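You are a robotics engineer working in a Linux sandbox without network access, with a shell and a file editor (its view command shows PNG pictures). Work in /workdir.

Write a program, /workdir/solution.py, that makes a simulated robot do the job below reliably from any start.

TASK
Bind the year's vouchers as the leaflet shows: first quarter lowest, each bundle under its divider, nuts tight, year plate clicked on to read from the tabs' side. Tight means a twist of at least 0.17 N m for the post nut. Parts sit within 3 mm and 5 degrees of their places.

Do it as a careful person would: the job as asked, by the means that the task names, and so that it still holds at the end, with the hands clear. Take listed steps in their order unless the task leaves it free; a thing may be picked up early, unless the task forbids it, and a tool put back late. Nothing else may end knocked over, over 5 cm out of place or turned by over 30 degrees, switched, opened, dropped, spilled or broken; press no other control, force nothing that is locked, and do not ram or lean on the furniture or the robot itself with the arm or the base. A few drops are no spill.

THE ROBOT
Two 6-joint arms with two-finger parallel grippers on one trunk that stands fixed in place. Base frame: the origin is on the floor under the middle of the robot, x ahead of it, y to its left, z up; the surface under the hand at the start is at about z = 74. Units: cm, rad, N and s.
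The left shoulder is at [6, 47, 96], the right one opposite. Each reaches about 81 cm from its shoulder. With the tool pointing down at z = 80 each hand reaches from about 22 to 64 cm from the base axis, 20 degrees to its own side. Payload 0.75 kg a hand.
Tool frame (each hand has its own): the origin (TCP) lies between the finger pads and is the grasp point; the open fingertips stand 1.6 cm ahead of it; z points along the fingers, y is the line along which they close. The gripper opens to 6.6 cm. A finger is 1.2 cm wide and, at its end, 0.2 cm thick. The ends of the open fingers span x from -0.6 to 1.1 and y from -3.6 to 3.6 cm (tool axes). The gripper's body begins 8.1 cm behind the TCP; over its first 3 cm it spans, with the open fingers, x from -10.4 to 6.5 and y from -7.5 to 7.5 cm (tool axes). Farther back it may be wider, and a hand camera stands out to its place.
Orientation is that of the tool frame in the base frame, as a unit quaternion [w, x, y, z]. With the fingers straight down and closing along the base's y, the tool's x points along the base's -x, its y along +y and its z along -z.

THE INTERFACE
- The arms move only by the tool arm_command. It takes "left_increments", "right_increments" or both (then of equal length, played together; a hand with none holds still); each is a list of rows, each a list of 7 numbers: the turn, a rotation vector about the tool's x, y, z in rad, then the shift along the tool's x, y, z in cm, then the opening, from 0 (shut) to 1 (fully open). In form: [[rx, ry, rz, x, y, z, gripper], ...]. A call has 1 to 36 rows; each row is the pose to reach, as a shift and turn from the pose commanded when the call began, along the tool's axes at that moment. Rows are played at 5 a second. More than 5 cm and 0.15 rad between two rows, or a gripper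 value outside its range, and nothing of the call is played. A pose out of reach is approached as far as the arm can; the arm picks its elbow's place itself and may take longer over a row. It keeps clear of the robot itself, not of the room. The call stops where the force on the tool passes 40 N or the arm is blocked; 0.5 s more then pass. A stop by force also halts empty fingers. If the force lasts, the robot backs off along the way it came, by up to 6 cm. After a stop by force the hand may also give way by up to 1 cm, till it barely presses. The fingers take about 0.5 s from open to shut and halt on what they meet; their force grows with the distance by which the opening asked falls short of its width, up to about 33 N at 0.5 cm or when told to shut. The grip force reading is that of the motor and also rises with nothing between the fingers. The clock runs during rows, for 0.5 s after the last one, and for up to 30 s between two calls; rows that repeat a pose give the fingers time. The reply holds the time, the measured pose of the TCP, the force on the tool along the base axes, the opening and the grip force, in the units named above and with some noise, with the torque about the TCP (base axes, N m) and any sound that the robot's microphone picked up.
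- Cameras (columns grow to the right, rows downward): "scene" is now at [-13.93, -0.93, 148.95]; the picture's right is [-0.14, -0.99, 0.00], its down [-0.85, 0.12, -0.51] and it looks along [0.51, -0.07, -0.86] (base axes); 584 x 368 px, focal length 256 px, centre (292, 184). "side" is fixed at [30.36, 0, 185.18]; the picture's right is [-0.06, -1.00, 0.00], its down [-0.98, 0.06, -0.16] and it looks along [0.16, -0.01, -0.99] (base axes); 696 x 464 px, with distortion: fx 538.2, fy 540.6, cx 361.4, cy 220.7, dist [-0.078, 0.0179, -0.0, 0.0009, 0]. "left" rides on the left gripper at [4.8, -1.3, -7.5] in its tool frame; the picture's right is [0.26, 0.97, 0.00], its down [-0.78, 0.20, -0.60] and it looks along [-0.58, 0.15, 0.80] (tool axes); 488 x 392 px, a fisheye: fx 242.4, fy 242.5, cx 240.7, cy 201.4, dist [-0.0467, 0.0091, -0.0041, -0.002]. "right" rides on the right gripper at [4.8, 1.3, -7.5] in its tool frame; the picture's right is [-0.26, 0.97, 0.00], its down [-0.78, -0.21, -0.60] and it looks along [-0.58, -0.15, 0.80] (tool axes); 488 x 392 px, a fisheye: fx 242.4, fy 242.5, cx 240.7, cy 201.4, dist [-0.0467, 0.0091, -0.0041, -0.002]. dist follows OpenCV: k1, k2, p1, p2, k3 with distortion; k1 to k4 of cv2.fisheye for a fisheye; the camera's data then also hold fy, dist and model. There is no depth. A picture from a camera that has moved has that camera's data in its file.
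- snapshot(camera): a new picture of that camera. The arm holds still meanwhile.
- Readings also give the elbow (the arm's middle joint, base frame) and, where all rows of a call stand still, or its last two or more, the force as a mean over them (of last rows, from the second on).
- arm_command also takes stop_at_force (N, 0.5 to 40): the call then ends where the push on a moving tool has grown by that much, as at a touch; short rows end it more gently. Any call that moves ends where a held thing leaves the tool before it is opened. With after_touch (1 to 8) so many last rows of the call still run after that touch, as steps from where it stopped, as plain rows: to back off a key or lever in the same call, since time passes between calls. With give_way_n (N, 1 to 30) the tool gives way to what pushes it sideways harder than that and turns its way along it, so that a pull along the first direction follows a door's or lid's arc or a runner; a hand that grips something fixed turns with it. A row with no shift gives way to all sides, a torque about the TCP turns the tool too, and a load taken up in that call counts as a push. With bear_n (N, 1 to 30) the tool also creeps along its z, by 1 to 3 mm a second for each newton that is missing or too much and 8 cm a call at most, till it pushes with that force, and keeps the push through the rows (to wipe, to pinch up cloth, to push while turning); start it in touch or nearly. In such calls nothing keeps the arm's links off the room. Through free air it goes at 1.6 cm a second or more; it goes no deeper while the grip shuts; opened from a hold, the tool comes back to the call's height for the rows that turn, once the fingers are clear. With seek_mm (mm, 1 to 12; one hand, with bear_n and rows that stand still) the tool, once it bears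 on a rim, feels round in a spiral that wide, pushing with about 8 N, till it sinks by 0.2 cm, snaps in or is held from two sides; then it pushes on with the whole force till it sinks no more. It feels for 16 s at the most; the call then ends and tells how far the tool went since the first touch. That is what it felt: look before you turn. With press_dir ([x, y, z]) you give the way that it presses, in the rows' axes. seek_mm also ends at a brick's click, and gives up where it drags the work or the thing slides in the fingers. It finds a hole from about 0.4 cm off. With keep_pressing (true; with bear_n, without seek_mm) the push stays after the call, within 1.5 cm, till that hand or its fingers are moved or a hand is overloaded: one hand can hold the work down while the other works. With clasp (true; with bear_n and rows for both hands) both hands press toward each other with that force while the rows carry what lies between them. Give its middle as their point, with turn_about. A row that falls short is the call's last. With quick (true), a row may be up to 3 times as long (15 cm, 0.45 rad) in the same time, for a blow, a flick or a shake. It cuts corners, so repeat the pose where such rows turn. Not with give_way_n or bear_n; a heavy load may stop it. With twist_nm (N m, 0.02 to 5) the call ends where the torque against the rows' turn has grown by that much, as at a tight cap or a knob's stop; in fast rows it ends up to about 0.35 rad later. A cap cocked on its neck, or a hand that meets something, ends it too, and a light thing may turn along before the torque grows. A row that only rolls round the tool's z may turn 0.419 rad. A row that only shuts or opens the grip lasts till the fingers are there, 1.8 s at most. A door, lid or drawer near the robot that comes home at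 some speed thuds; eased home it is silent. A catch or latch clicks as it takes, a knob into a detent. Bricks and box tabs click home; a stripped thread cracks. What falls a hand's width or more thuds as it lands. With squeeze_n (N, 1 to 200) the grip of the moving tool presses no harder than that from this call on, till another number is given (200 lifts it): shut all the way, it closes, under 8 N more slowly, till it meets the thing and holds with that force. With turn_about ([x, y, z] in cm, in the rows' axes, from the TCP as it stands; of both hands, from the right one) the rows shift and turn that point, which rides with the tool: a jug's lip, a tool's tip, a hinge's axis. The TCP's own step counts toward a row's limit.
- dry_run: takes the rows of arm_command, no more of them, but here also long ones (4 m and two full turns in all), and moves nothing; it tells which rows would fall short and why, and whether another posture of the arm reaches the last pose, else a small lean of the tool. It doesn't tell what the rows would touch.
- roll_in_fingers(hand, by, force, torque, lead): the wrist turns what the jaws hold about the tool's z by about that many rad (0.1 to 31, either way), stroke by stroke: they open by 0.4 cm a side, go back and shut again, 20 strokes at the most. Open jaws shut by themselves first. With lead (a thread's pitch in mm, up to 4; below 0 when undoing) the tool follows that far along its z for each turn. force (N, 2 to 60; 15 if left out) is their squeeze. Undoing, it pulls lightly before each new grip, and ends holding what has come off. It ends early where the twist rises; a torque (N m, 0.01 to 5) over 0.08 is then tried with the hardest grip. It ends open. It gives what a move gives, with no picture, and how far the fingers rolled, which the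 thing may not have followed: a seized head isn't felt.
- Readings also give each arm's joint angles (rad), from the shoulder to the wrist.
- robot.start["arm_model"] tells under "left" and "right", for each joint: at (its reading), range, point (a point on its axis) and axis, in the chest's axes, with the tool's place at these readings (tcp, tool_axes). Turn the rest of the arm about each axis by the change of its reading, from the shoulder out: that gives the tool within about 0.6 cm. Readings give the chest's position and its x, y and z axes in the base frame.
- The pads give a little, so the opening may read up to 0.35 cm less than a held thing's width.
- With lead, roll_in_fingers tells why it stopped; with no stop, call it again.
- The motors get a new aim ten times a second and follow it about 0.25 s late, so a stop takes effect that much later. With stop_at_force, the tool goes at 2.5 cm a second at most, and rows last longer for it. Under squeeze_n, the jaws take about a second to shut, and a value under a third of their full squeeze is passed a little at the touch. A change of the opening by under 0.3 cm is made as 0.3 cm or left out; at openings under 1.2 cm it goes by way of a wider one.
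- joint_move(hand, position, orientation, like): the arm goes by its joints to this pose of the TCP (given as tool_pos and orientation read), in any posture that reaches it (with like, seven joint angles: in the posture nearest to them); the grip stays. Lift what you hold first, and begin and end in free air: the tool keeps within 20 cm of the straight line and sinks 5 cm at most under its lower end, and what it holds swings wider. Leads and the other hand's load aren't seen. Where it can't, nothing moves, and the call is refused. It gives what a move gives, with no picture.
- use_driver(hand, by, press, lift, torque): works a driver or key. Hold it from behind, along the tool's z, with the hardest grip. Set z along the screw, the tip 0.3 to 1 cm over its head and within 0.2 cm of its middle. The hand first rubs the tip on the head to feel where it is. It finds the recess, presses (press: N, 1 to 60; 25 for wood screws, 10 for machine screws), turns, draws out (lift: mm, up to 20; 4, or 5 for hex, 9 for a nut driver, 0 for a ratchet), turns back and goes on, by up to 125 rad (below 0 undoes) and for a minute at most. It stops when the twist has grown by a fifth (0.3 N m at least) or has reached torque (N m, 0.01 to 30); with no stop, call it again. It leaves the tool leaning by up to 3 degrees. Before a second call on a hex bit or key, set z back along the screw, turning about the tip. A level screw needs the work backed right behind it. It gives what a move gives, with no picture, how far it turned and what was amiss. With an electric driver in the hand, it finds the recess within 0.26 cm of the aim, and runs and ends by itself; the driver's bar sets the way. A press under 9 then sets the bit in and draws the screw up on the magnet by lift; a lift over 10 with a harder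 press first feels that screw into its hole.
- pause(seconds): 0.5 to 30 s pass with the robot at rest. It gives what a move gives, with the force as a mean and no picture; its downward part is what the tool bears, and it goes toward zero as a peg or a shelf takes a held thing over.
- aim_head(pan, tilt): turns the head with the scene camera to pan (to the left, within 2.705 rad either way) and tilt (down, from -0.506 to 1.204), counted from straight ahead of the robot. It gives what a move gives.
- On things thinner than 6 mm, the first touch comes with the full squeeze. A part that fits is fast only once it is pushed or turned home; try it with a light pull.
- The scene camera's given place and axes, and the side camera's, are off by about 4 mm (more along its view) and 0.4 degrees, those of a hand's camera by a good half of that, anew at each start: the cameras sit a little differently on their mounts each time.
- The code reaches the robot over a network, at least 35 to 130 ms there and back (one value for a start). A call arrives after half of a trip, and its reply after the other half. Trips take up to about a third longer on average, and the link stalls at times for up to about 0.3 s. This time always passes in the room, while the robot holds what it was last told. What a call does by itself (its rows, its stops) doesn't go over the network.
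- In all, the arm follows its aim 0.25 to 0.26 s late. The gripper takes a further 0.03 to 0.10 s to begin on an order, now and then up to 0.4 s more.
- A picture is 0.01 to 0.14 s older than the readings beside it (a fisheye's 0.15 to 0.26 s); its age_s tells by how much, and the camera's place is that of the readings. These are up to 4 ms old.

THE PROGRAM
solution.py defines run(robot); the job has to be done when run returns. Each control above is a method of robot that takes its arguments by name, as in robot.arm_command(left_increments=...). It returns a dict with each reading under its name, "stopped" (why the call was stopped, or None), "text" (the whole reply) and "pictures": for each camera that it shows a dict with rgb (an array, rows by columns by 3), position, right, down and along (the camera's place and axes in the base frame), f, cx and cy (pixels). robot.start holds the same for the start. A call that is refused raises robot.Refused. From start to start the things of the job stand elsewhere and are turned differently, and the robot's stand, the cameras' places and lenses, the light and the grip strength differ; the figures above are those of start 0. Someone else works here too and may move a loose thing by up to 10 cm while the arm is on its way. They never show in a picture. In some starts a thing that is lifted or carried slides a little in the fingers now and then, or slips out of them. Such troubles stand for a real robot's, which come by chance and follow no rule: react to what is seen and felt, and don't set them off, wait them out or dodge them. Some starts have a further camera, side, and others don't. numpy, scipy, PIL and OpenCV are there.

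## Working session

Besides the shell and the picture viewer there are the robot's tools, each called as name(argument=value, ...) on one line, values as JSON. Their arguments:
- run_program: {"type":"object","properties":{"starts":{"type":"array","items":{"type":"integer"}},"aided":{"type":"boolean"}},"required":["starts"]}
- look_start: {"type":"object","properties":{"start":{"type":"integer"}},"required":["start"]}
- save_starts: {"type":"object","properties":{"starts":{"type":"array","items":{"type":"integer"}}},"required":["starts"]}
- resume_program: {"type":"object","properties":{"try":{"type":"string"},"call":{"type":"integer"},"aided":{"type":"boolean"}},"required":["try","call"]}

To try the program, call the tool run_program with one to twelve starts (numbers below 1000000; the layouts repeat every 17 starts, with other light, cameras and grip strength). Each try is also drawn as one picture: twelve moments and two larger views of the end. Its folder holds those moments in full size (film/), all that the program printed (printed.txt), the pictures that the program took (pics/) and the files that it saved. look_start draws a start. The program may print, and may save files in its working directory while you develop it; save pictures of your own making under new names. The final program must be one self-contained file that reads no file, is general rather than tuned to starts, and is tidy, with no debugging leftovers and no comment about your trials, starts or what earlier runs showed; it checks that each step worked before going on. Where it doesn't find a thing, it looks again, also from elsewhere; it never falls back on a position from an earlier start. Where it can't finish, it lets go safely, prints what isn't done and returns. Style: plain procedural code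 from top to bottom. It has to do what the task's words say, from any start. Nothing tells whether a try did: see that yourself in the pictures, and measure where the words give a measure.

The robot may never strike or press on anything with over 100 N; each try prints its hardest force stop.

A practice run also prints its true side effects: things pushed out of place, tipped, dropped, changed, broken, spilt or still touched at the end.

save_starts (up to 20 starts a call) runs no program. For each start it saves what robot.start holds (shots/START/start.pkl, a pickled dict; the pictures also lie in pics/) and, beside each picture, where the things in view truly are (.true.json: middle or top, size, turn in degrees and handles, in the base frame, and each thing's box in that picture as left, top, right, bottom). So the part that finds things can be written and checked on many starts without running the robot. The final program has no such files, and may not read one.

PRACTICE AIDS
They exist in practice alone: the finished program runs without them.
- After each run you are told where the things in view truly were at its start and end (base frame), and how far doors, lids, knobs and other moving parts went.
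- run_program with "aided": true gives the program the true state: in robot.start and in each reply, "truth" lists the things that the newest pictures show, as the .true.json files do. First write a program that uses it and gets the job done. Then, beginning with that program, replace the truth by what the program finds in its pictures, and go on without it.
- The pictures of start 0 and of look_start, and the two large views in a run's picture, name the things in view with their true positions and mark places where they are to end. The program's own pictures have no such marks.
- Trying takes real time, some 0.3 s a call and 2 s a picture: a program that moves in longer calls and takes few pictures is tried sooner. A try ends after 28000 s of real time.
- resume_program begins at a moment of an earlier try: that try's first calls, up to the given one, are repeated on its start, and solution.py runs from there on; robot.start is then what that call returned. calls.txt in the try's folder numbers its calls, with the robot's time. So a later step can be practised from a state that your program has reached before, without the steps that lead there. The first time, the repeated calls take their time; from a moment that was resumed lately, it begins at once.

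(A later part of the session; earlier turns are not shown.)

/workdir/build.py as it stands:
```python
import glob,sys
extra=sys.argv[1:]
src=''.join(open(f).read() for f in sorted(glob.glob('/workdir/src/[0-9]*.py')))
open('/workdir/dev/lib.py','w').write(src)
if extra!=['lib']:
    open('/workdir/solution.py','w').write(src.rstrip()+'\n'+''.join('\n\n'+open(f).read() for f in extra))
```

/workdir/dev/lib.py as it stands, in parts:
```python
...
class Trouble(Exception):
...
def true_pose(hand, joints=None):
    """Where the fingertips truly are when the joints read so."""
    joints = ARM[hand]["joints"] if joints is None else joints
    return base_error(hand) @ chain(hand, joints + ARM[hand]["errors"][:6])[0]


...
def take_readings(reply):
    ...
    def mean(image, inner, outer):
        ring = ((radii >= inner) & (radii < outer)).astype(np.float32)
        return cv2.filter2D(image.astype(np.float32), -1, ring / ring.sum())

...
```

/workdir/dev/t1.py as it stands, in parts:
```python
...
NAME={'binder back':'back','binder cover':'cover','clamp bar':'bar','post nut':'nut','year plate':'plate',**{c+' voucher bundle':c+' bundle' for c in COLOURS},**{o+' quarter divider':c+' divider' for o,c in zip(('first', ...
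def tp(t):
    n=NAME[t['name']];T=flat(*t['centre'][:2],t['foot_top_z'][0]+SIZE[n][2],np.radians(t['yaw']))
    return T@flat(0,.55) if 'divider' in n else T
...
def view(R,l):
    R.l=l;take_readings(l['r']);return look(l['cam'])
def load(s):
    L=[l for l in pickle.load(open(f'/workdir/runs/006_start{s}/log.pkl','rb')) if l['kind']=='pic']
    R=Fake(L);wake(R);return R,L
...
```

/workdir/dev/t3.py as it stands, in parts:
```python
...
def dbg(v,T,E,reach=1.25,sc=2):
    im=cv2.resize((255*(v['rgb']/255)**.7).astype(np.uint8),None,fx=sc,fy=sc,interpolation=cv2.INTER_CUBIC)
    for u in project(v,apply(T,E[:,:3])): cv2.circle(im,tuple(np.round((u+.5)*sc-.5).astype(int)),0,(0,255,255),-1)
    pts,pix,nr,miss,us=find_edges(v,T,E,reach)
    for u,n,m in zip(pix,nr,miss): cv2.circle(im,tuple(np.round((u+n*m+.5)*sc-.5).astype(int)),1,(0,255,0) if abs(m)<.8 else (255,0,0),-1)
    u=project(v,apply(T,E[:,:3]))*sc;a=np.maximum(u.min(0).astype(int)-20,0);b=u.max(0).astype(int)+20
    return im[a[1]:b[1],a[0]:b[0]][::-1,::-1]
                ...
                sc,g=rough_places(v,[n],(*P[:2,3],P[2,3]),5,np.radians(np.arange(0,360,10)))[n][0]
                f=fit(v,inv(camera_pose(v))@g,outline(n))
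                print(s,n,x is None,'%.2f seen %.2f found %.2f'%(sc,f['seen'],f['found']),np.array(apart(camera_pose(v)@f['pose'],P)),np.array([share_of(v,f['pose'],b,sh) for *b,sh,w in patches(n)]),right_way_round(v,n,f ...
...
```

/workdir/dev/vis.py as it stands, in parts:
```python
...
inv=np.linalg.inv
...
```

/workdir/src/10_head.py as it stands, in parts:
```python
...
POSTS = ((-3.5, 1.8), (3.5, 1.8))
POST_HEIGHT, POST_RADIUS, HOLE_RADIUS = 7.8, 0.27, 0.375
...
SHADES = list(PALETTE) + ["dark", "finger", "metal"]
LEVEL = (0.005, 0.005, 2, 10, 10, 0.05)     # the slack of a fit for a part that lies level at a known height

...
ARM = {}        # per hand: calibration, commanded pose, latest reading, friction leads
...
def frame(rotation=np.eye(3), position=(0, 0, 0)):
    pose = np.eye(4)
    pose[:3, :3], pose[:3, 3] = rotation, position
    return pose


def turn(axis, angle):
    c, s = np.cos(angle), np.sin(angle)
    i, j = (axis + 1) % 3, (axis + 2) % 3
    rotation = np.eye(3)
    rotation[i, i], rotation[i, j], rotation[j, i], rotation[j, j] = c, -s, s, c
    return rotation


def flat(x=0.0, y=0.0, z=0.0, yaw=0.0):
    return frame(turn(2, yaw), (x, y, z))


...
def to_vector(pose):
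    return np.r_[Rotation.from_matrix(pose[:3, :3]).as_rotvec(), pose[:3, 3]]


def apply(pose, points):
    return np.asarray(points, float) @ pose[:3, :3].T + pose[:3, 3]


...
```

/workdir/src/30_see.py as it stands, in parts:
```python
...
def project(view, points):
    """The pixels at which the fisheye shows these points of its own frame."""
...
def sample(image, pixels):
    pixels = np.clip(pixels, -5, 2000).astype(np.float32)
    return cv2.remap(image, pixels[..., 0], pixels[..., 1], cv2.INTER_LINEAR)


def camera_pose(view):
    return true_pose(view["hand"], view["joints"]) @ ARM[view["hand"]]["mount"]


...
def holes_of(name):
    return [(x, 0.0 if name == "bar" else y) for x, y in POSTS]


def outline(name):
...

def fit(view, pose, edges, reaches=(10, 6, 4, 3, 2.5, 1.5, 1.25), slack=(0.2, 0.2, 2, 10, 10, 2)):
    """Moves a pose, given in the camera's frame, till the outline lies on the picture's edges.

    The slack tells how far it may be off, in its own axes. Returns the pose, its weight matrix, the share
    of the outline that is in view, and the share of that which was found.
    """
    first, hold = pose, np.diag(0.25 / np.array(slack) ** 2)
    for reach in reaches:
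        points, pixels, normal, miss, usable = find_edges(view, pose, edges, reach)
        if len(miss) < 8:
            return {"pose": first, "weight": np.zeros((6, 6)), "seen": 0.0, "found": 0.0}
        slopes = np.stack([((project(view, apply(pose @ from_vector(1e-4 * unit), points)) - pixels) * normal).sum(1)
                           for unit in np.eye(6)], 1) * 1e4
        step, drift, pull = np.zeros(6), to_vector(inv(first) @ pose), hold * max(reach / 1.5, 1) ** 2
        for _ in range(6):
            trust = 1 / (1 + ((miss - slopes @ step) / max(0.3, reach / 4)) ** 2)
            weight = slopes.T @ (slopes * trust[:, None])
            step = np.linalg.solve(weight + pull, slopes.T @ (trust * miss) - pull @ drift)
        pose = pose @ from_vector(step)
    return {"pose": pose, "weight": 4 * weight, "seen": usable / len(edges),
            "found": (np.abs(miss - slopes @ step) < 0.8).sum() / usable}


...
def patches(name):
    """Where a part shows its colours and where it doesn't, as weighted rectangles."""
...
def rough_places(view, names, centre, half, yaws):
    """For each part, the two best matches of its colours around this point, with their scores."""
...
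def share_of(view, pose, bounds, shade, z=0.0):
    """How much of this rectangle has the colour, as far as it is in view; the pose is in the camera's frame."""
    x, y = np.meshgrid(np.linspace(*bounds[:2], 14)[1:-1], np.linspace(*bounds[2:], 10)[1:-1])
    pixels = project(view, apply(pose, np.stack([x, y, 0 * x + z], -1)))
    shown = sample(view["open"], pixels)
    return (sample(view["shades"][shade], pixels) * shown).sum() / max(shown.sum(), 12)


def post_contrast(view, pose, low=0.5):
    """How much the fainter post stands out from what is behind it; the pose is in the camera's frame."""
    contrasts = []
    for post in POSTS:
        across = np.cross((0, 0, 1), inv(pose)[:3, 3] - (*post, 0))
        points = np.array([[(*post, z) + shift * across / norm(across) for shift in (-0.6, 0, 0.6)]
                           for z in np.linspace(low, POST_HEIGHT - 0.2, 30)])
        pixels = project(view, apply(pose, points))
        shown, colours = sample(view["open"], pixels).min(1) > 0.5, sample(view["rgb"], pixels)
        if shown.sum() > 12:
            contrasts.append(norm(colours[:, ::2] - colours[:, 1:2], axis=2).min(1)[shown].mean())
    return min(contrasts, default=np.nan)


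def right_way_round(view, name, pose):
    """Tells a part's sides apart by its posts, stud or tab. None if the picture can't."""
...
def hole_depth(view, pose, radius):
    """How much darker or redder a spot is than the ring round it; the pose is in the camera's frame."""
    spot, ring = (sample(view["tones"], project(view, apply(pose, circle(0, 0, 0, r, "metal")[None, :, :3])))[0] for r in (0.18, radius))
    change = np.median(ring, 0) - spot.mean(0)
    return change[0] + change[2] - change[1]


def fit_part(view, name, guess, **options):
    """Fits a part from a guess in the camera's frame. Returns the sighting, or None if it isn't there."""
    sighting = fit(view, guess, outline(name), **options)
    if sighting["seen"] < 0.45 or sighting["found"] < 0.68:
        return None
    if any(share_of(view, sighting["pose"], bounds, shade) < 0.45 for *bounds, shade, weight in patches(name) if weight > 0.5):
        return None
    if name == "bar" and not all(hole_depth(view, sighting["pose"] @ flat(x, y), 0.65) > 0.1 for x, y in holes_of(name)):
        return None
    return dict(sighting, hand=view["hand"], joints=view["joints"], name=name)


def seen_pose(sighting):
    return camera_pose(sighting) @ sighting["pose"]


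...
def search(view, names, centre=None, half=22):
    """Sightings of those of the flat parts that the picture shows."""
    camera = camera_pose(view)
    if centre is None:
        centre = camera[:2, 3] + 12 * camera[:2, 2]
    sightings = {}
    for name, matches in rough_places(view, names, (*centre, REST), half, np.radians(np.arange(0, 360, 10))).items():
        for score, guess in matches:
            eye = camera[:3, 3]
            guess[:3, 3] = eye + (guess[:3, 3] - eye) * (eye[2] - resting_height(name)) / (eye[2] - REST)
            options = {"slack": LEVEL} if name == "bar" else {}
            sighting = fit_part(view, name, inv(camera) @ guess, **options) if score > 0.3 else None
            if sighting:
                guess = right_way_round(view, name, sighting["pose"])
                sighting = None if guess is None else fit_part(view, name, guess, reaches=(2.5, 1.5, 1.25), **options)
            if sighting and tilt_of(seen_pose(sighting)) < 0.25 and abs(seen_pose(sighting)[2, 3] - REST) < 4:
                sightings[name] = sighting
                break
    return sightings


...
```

View /workdir/pics/a.png

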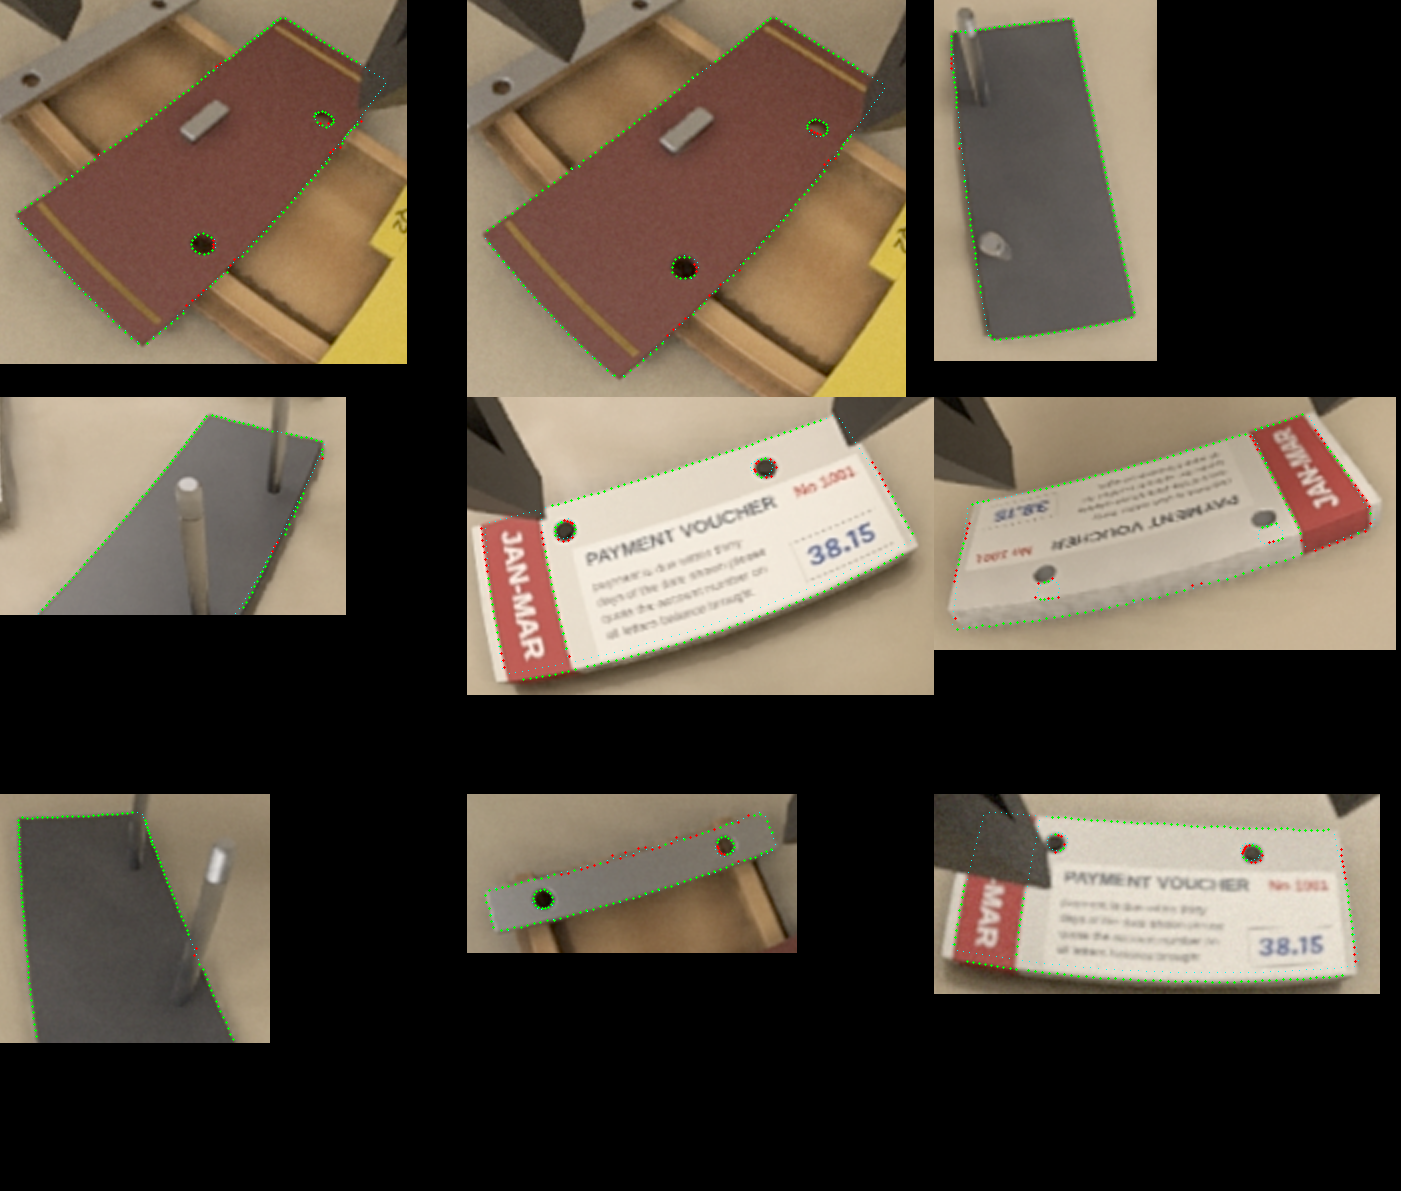

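```bash
cd /workdir; python3 - <<'E'
s=open('src/30_see.py').read()
a=s.index('def fit_part');b=s.index('def seen_pose')
s=s[:a]+'''def fit_part(view, name, guess, either_way=False, slack=LOOSE):
    """Fits a flat part from a guess in the camera's frame. Returns the sighting, or None if it isn't there."""
    edges, fits = outline(name), []
    for roll, stiff in ((0, LEVEL), (0, slack), (0.08, LEVEL[:5] + (5,)), (-0.08, LEVEL[:5] + (5,)))[:1 if slack == LEVEL else 4]:
        pose = fit(view, guess @ frame(turn(0, roll)), edges, (10, 6, 4, 3), stiff)["pose"]
        pose = right_way_round(view, name, pose) if either_way else pose
        if pose is not None:
            fits.append(fit(view, pose, edges, (4, 3, 2.5, 1.5, 1.25)[2 * (stiff == LEVEL and not fits):], slack))
            if fits[-1]["found"] > 0.9 or fits[-1]["seen"] < 0.3:
                break
    best = max(fits, key=lambda one: one["found"], default=None)
    if best is None or best["seen"] < 0.45 or best["found"] < (0.6 if name == "bar" else 0.72):
        return None
    if any(share_of(view, best["pose"], bounds, shade) < 0.4 for *bounds, shade, weight in patches(name) if weight > 0.5):
        return None
    if name == "bar" and not all(hole_depth(view, best["pose"] @ flat(x, y), 0.65) > 0.1 for x, y in holes_of(name)):
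        return None
    return dict(best, hand=view["hand"], joints=view["joints"], name=name)


'''+s[b:]
a=s.index('            options = {"slack"');b=s.index('            if sighting and tilt_of')
s=s[:a]+'''            sighting = score > 0.3 and fit_part(view, name, inv(camera) @ guess, True, LEVEL if name == "bar" else LOOSE)
'''+s[b:]
s=s.replace("def fit(view, pose, edges, reaches=(10, 6, 4, 3, 2.5, 1.5, 1.25), slack=(0.2, 0.2, 2, 10, 10, 2)):","def fit(view, pose, edges, reaches, slack):")
s=s.replace(".min(1)[shown].mean())",".min(1)[shown].mean())\n            DBG.append(norm(colours[:, ::2] - colours[:, 1:2], axis=2).min(1)[shown])") if False else s
open('src/30_see.py','w').write(s)
s=open('src/10_head.py').read()
a=s.index('LEVEL = (');b=s.index('\n',a)
s=s[:a]+'''
# How far a fit may stray from its guess: for a part known to lie level at its height, and for any other.
LEVEL = (0.002, 0.002, 2, 10, 10, 0.03)
LOOSE = (0.2, 0.2, 2, 10, 10, 2)'''+s[b:]
open('src/10_head.py','w').write(s)
s=open('dev/t3.py').read()
s=s.replace("f=fit(v,inv(camera_pose(v))@g,outline(n))","f=x or fit(v,inv(camera_pose(v))@g,outline(n),(10,6,4,3,2.5,1.5,1.25),LEVEL)")
open('dev/t3.py','w').write(s)
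E
python3 build.py lib; cd dev; python3 t3.py; cat > t5.py <<'E'
from t1 import *
cal=pickle.load(open('cal006.pkl','rb'))
def pc(view,pose):
    out=[]
    for post in POSTS:
        across = np.cross((0, 0, 1), inv(pose)[:3, 3] - (*post, 0))
        points = np.array([[(*post, z) + shift * across / norm(across) for shift in (-0.6, 0, 0.6)] for z in np.linspace(.5, POST_HEIGHT - 0.2, 30)])
        pixels = project(view, apply(pose, points))
        shown, colours = sample(view["open"], pixels).min(1) > 0.5, sample(view["rgb"], pixels)
        d=colours[:, ::2] - colours[:, 1:2]
        c=norm(d,axis=2).min(1)
        out.append(np.median(c[shown]) if shown.sum()>12 else np.nan)
    return out
A=[]
for s in (0,18,36,54,72,90):
    R,L=load(s);ARM.update(pickle.loads(cal[s][0]))
    P=[tp(t) for t in L[0]['truth'] if 'back' in t['name']][0]
    for l in L:
        if l['cam']=='scene' or l['tag']=='grip': continue
        R.l=l;take_readings(l['r'])
        G=inv(true_pose(l['cam'])@ARM[l['cam']]['mount'])@P
        if norm(G[:3,3])>35 or G[2,3]<.6*norm(G[:3,3]): continue
        v=view(R,l);x=fit_part(v,'back',G)
        if x: A.append([norm(G[:3,3]),*pc(v,x['pose']),*pc(v,x['pose']@flat(yaw=np.pi))])
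A=np.array(A);print(len(A));t=np.nanmean(A[:,1:3],1);f=np.nanmean(A[:,3:],1)
print(A[np.argsort(np.nan_to_num(t/f,nan=99))[:10]].round(0),np.nanpercentile(t,[0,5,50]),np.nanpercentile(f,[50,95,100]))
E
python3 t5.py 2>&1 | grep -v -i warn
```

```text
0 red bundle False 0.77 seen 0.89 found 0.77 [0.56 0.11] [0.89 0.59 0.51 0.1 ] False
18 back True 0.72 seen 0.74 found 0.93 [0.87 0.  ] [0.98 0.69] False
18 red bundle False 0.61 seen 0.80 found 0.82 [0.88 0.12] [0.91 0.57 0.58 0.06] False
18 red bundle False 0.67 seen 0.84 found 0.84 [0.93 0.11] [0.9  0.56 0.56 0.08] False
18 red bundle False 0.70 seen 0.79 found 0.85 [0.88 0.11] [0.92 0.6  0.56 0.09] False
54 cover True 0.84 seen 0.98 found 0.94 [0.4 0. ] [0.9  0.69] False
54 red bundle False 0.70 seen 0.93 found 0.80 [0.56 0.11] [0.9  0.6  0.51 0.09] False
72 bar True 0.89 seen 1.00 found 0.52 [0.48 3.13] [0.93 0.34] False
90 cover True 0.84 seen 1.00 found 0.94 [0.53 0.  ] [0.89 0.7 ] False
90 bar True 0.93 seen 1.00 found 0.59 [0.53 0.  ] [0.96 0.38] False
  A=np.array(A);print(len(A));t=np.nanmean(A[:,1:3],1);f=np.nanmean(A[:,3:],1)
115
[[28. 63. nan nan 71.]
 [33. nan  4.  4. nan]
 [20. 11.  7.  4.  7.]
 [25. 11. 20. 10.  3.]
 [21.  9. 12.  4.  2.]
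 [27. 29. 30.  9.  7.]
 [19. 20. 25.  7.  5.]
 [19. 38. 17.  7.  6.]
 [18. 34. 12.  6.  4.]
 [21. 15. 29.  5.  4.]] [ 4.24 14.83 45.84] [ 2.86  5.69 70.6 ]
```

```bash
cd /workdir; python3 - <<'E'
s=open('src/30_see.py').read()
s=s.replace('''        if shown.sum() > 12:
            contrasts.append(norm(colours[:, ::2] - colours[:, 1:2], axis=2).min(1)[shown].mean())
    return min(contrasts, default=np.nan)
''','''        contrasts.append(np.median(norm(colours[:, ::2] - colours[:, 1:2], axis=2).min(1)[shown]) if shown.sum() > 9 else np.nan)
    return np.mean(contrasts)
''').replace('How much the fainter post stands out from what is behind it','How much the posts stand out from what is behind them')
open('src/30_see.py','w').write(s)
E
python3 build.py lib; cd dev; cat > t6.py <<'E'
from t3 import *
ims=[]
for s,n in ((18,'red bundle'),(90,'cover')):
    R,L=load(s);ARM.update(pickle.loads(cal[s][0]))
    for l in L:
        if l['tag']=='obj' and NAME[l['thing']['name']]==n:
            v=view(R,l);P=tp(l['thing']);C=camera_pose(v)
            x=search(v,[n],P[:2,3],5).get(n)
            if x and x['found']>.9: continue
            sc,g=rough_places(v,[n],(*P[:2,3],P[2,3]),5,np.radians(np.arange(0,360,10)))[n][0]
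            T=inv(C)@g;E=outline(n);print(n,to_vector(inv(P)@C@T))
            for re,sl in(((10,6,4,3),LEVEL),((2.5,1.5,1.25),LEVEL),((2.5,1.5,1.25),LOOSE)):
                f=fit(v,T,E,re,sl);T=f['pose'];print('  ',f['found'],to_vector(inv(P)@C@T),right_way_round(v,n,T) is None)
                if len(ims)<3 or n=='cover' and len(ims)<6: ims.append(dbg(v,T,E,re[-1],3))
sv('a',ims,3)
E
python3 t6.py
```

```text
red bundle [-0.   -0.    0.05  0.39 -0.98  0.  ]
   0.5636363636363636 [-0.    0.    0.01  0.59 -0.85 -0.06] False
   0.5988023952095808 [-0.   -0.   -0.01  0.53 -0.86 -0.05] False
   0.8303030303030303 [-0.12 -0.    0.    0.55 -0.68 -0.12] False
red bundle [-0.    0.    0.05  0.39 -0.98 -0.  ]
   0.8057142857142857 [-0.   -0.    0.01  0.59 -0.89 -0.05] False
   0.6763005780346821 [-0.   -0.   -0.01  0.52 -0.9  -0.04] False
   0.8497109826589595 [-0.11 -0.01  0.    0.51 -0.77 -0.11] False
red bundle [ 0.   -0.    0.05  0.39 -0.98  0.  ]
   0.6829268292682927 [-0.    0.    0.    0.57 -0.86 -0.07] False
   0.6646341463414634 [-0.   -0.   -0.01  0.5  -0.89 -0.05] False
   0.774390243902439 [-0.07 -0.02 -0.01  0.48 -0.78 -0.15] False
cover [-0.    0.    3.09 -0.02 -0.33  0.  ]
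   0.7081081081081081 [-0.   -0.    3.14 -0.08 -0.49 -0.08] False
   0.6935483870967742 [-0.   -0.    3.14 -0.02 -0.46 -0.01] False
   0.6935483870967742 [ 0.03 -0.04  3.13  0.03 -0.55 -0.08] False
cover [-0.   -0.   -0.05 -0.03 -0.67  0.  ]
   0.8144329896907216 [-0.   -0.   -0.   -0.1  -0.52 -0.07] False
   0.9381443298969072 [-0.   -0.   -0.   -0.03 -0.53  0.  ] False
   0.9432989690721649 [-0.01 -0.   -0.   -0.02 -0.53  0.03] False
cover [-0.   -0.    3.09 -0.02 -0.33 -0.  ]
   0.712707182320442 [-0.   -0.    3.14 -0.04 -0.51 -0.08] False
   0.6464088397790055 [-0.   -0.    3.14  0.02 -0.48 -0.01] False
   0.7292817679558011 [ 0.03 -0.03  3.13  0.06 -0.57 -0.06] False
```

View /workdir/pics/a.png

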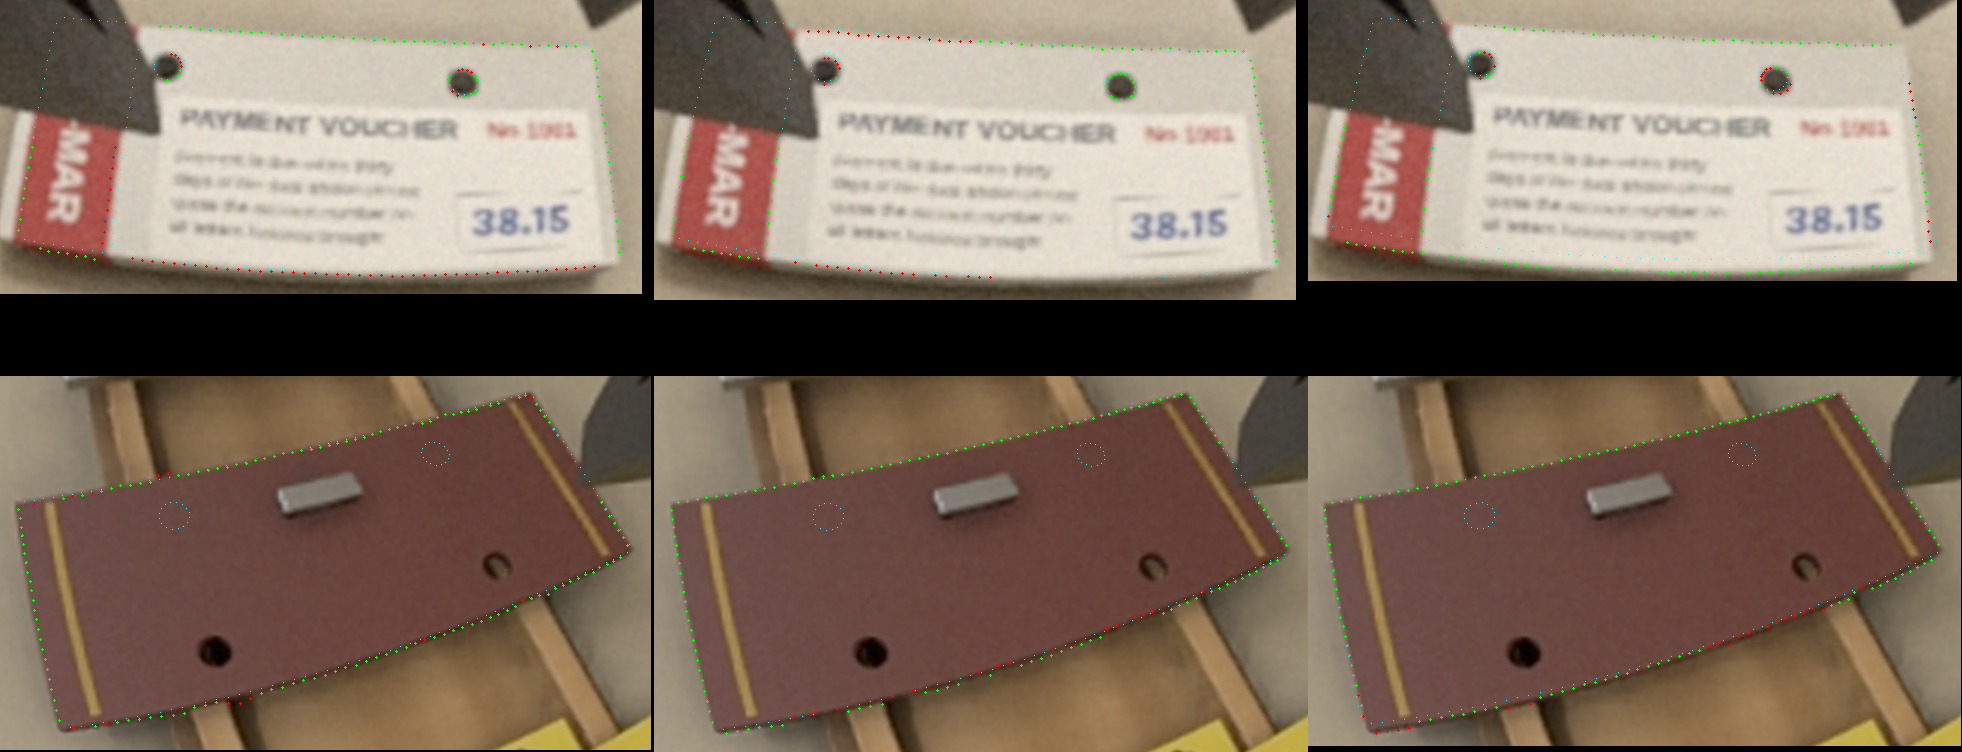

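```bash
cd /workdir; ls; wc src/*.py; cat build.py
```

```text
build.py
dev
lay.py
pics
runs
shots
solution.py
src
start0
  135   754  5200 src/10_head.py
  220  1189  9655 src/20_arm.py
  409  2980 22748 src/30_see.py
   83   690  5182 src/35_small.py
  847  5613 42785 total
import glob,sys
extra=sys.argv[1:]
src=''.join(open(f).read() for f in sorted(glob.glob('/workdir/src/[0-9]*.py')))
open('/workdir/dev/lib.py','w').write(src)
if extra!=['lib']:
    open('/workdir/solution.py','w').write(src.rstrip()+'\n'+''.join('\n\n'+open(f).read() for f in extra))
```

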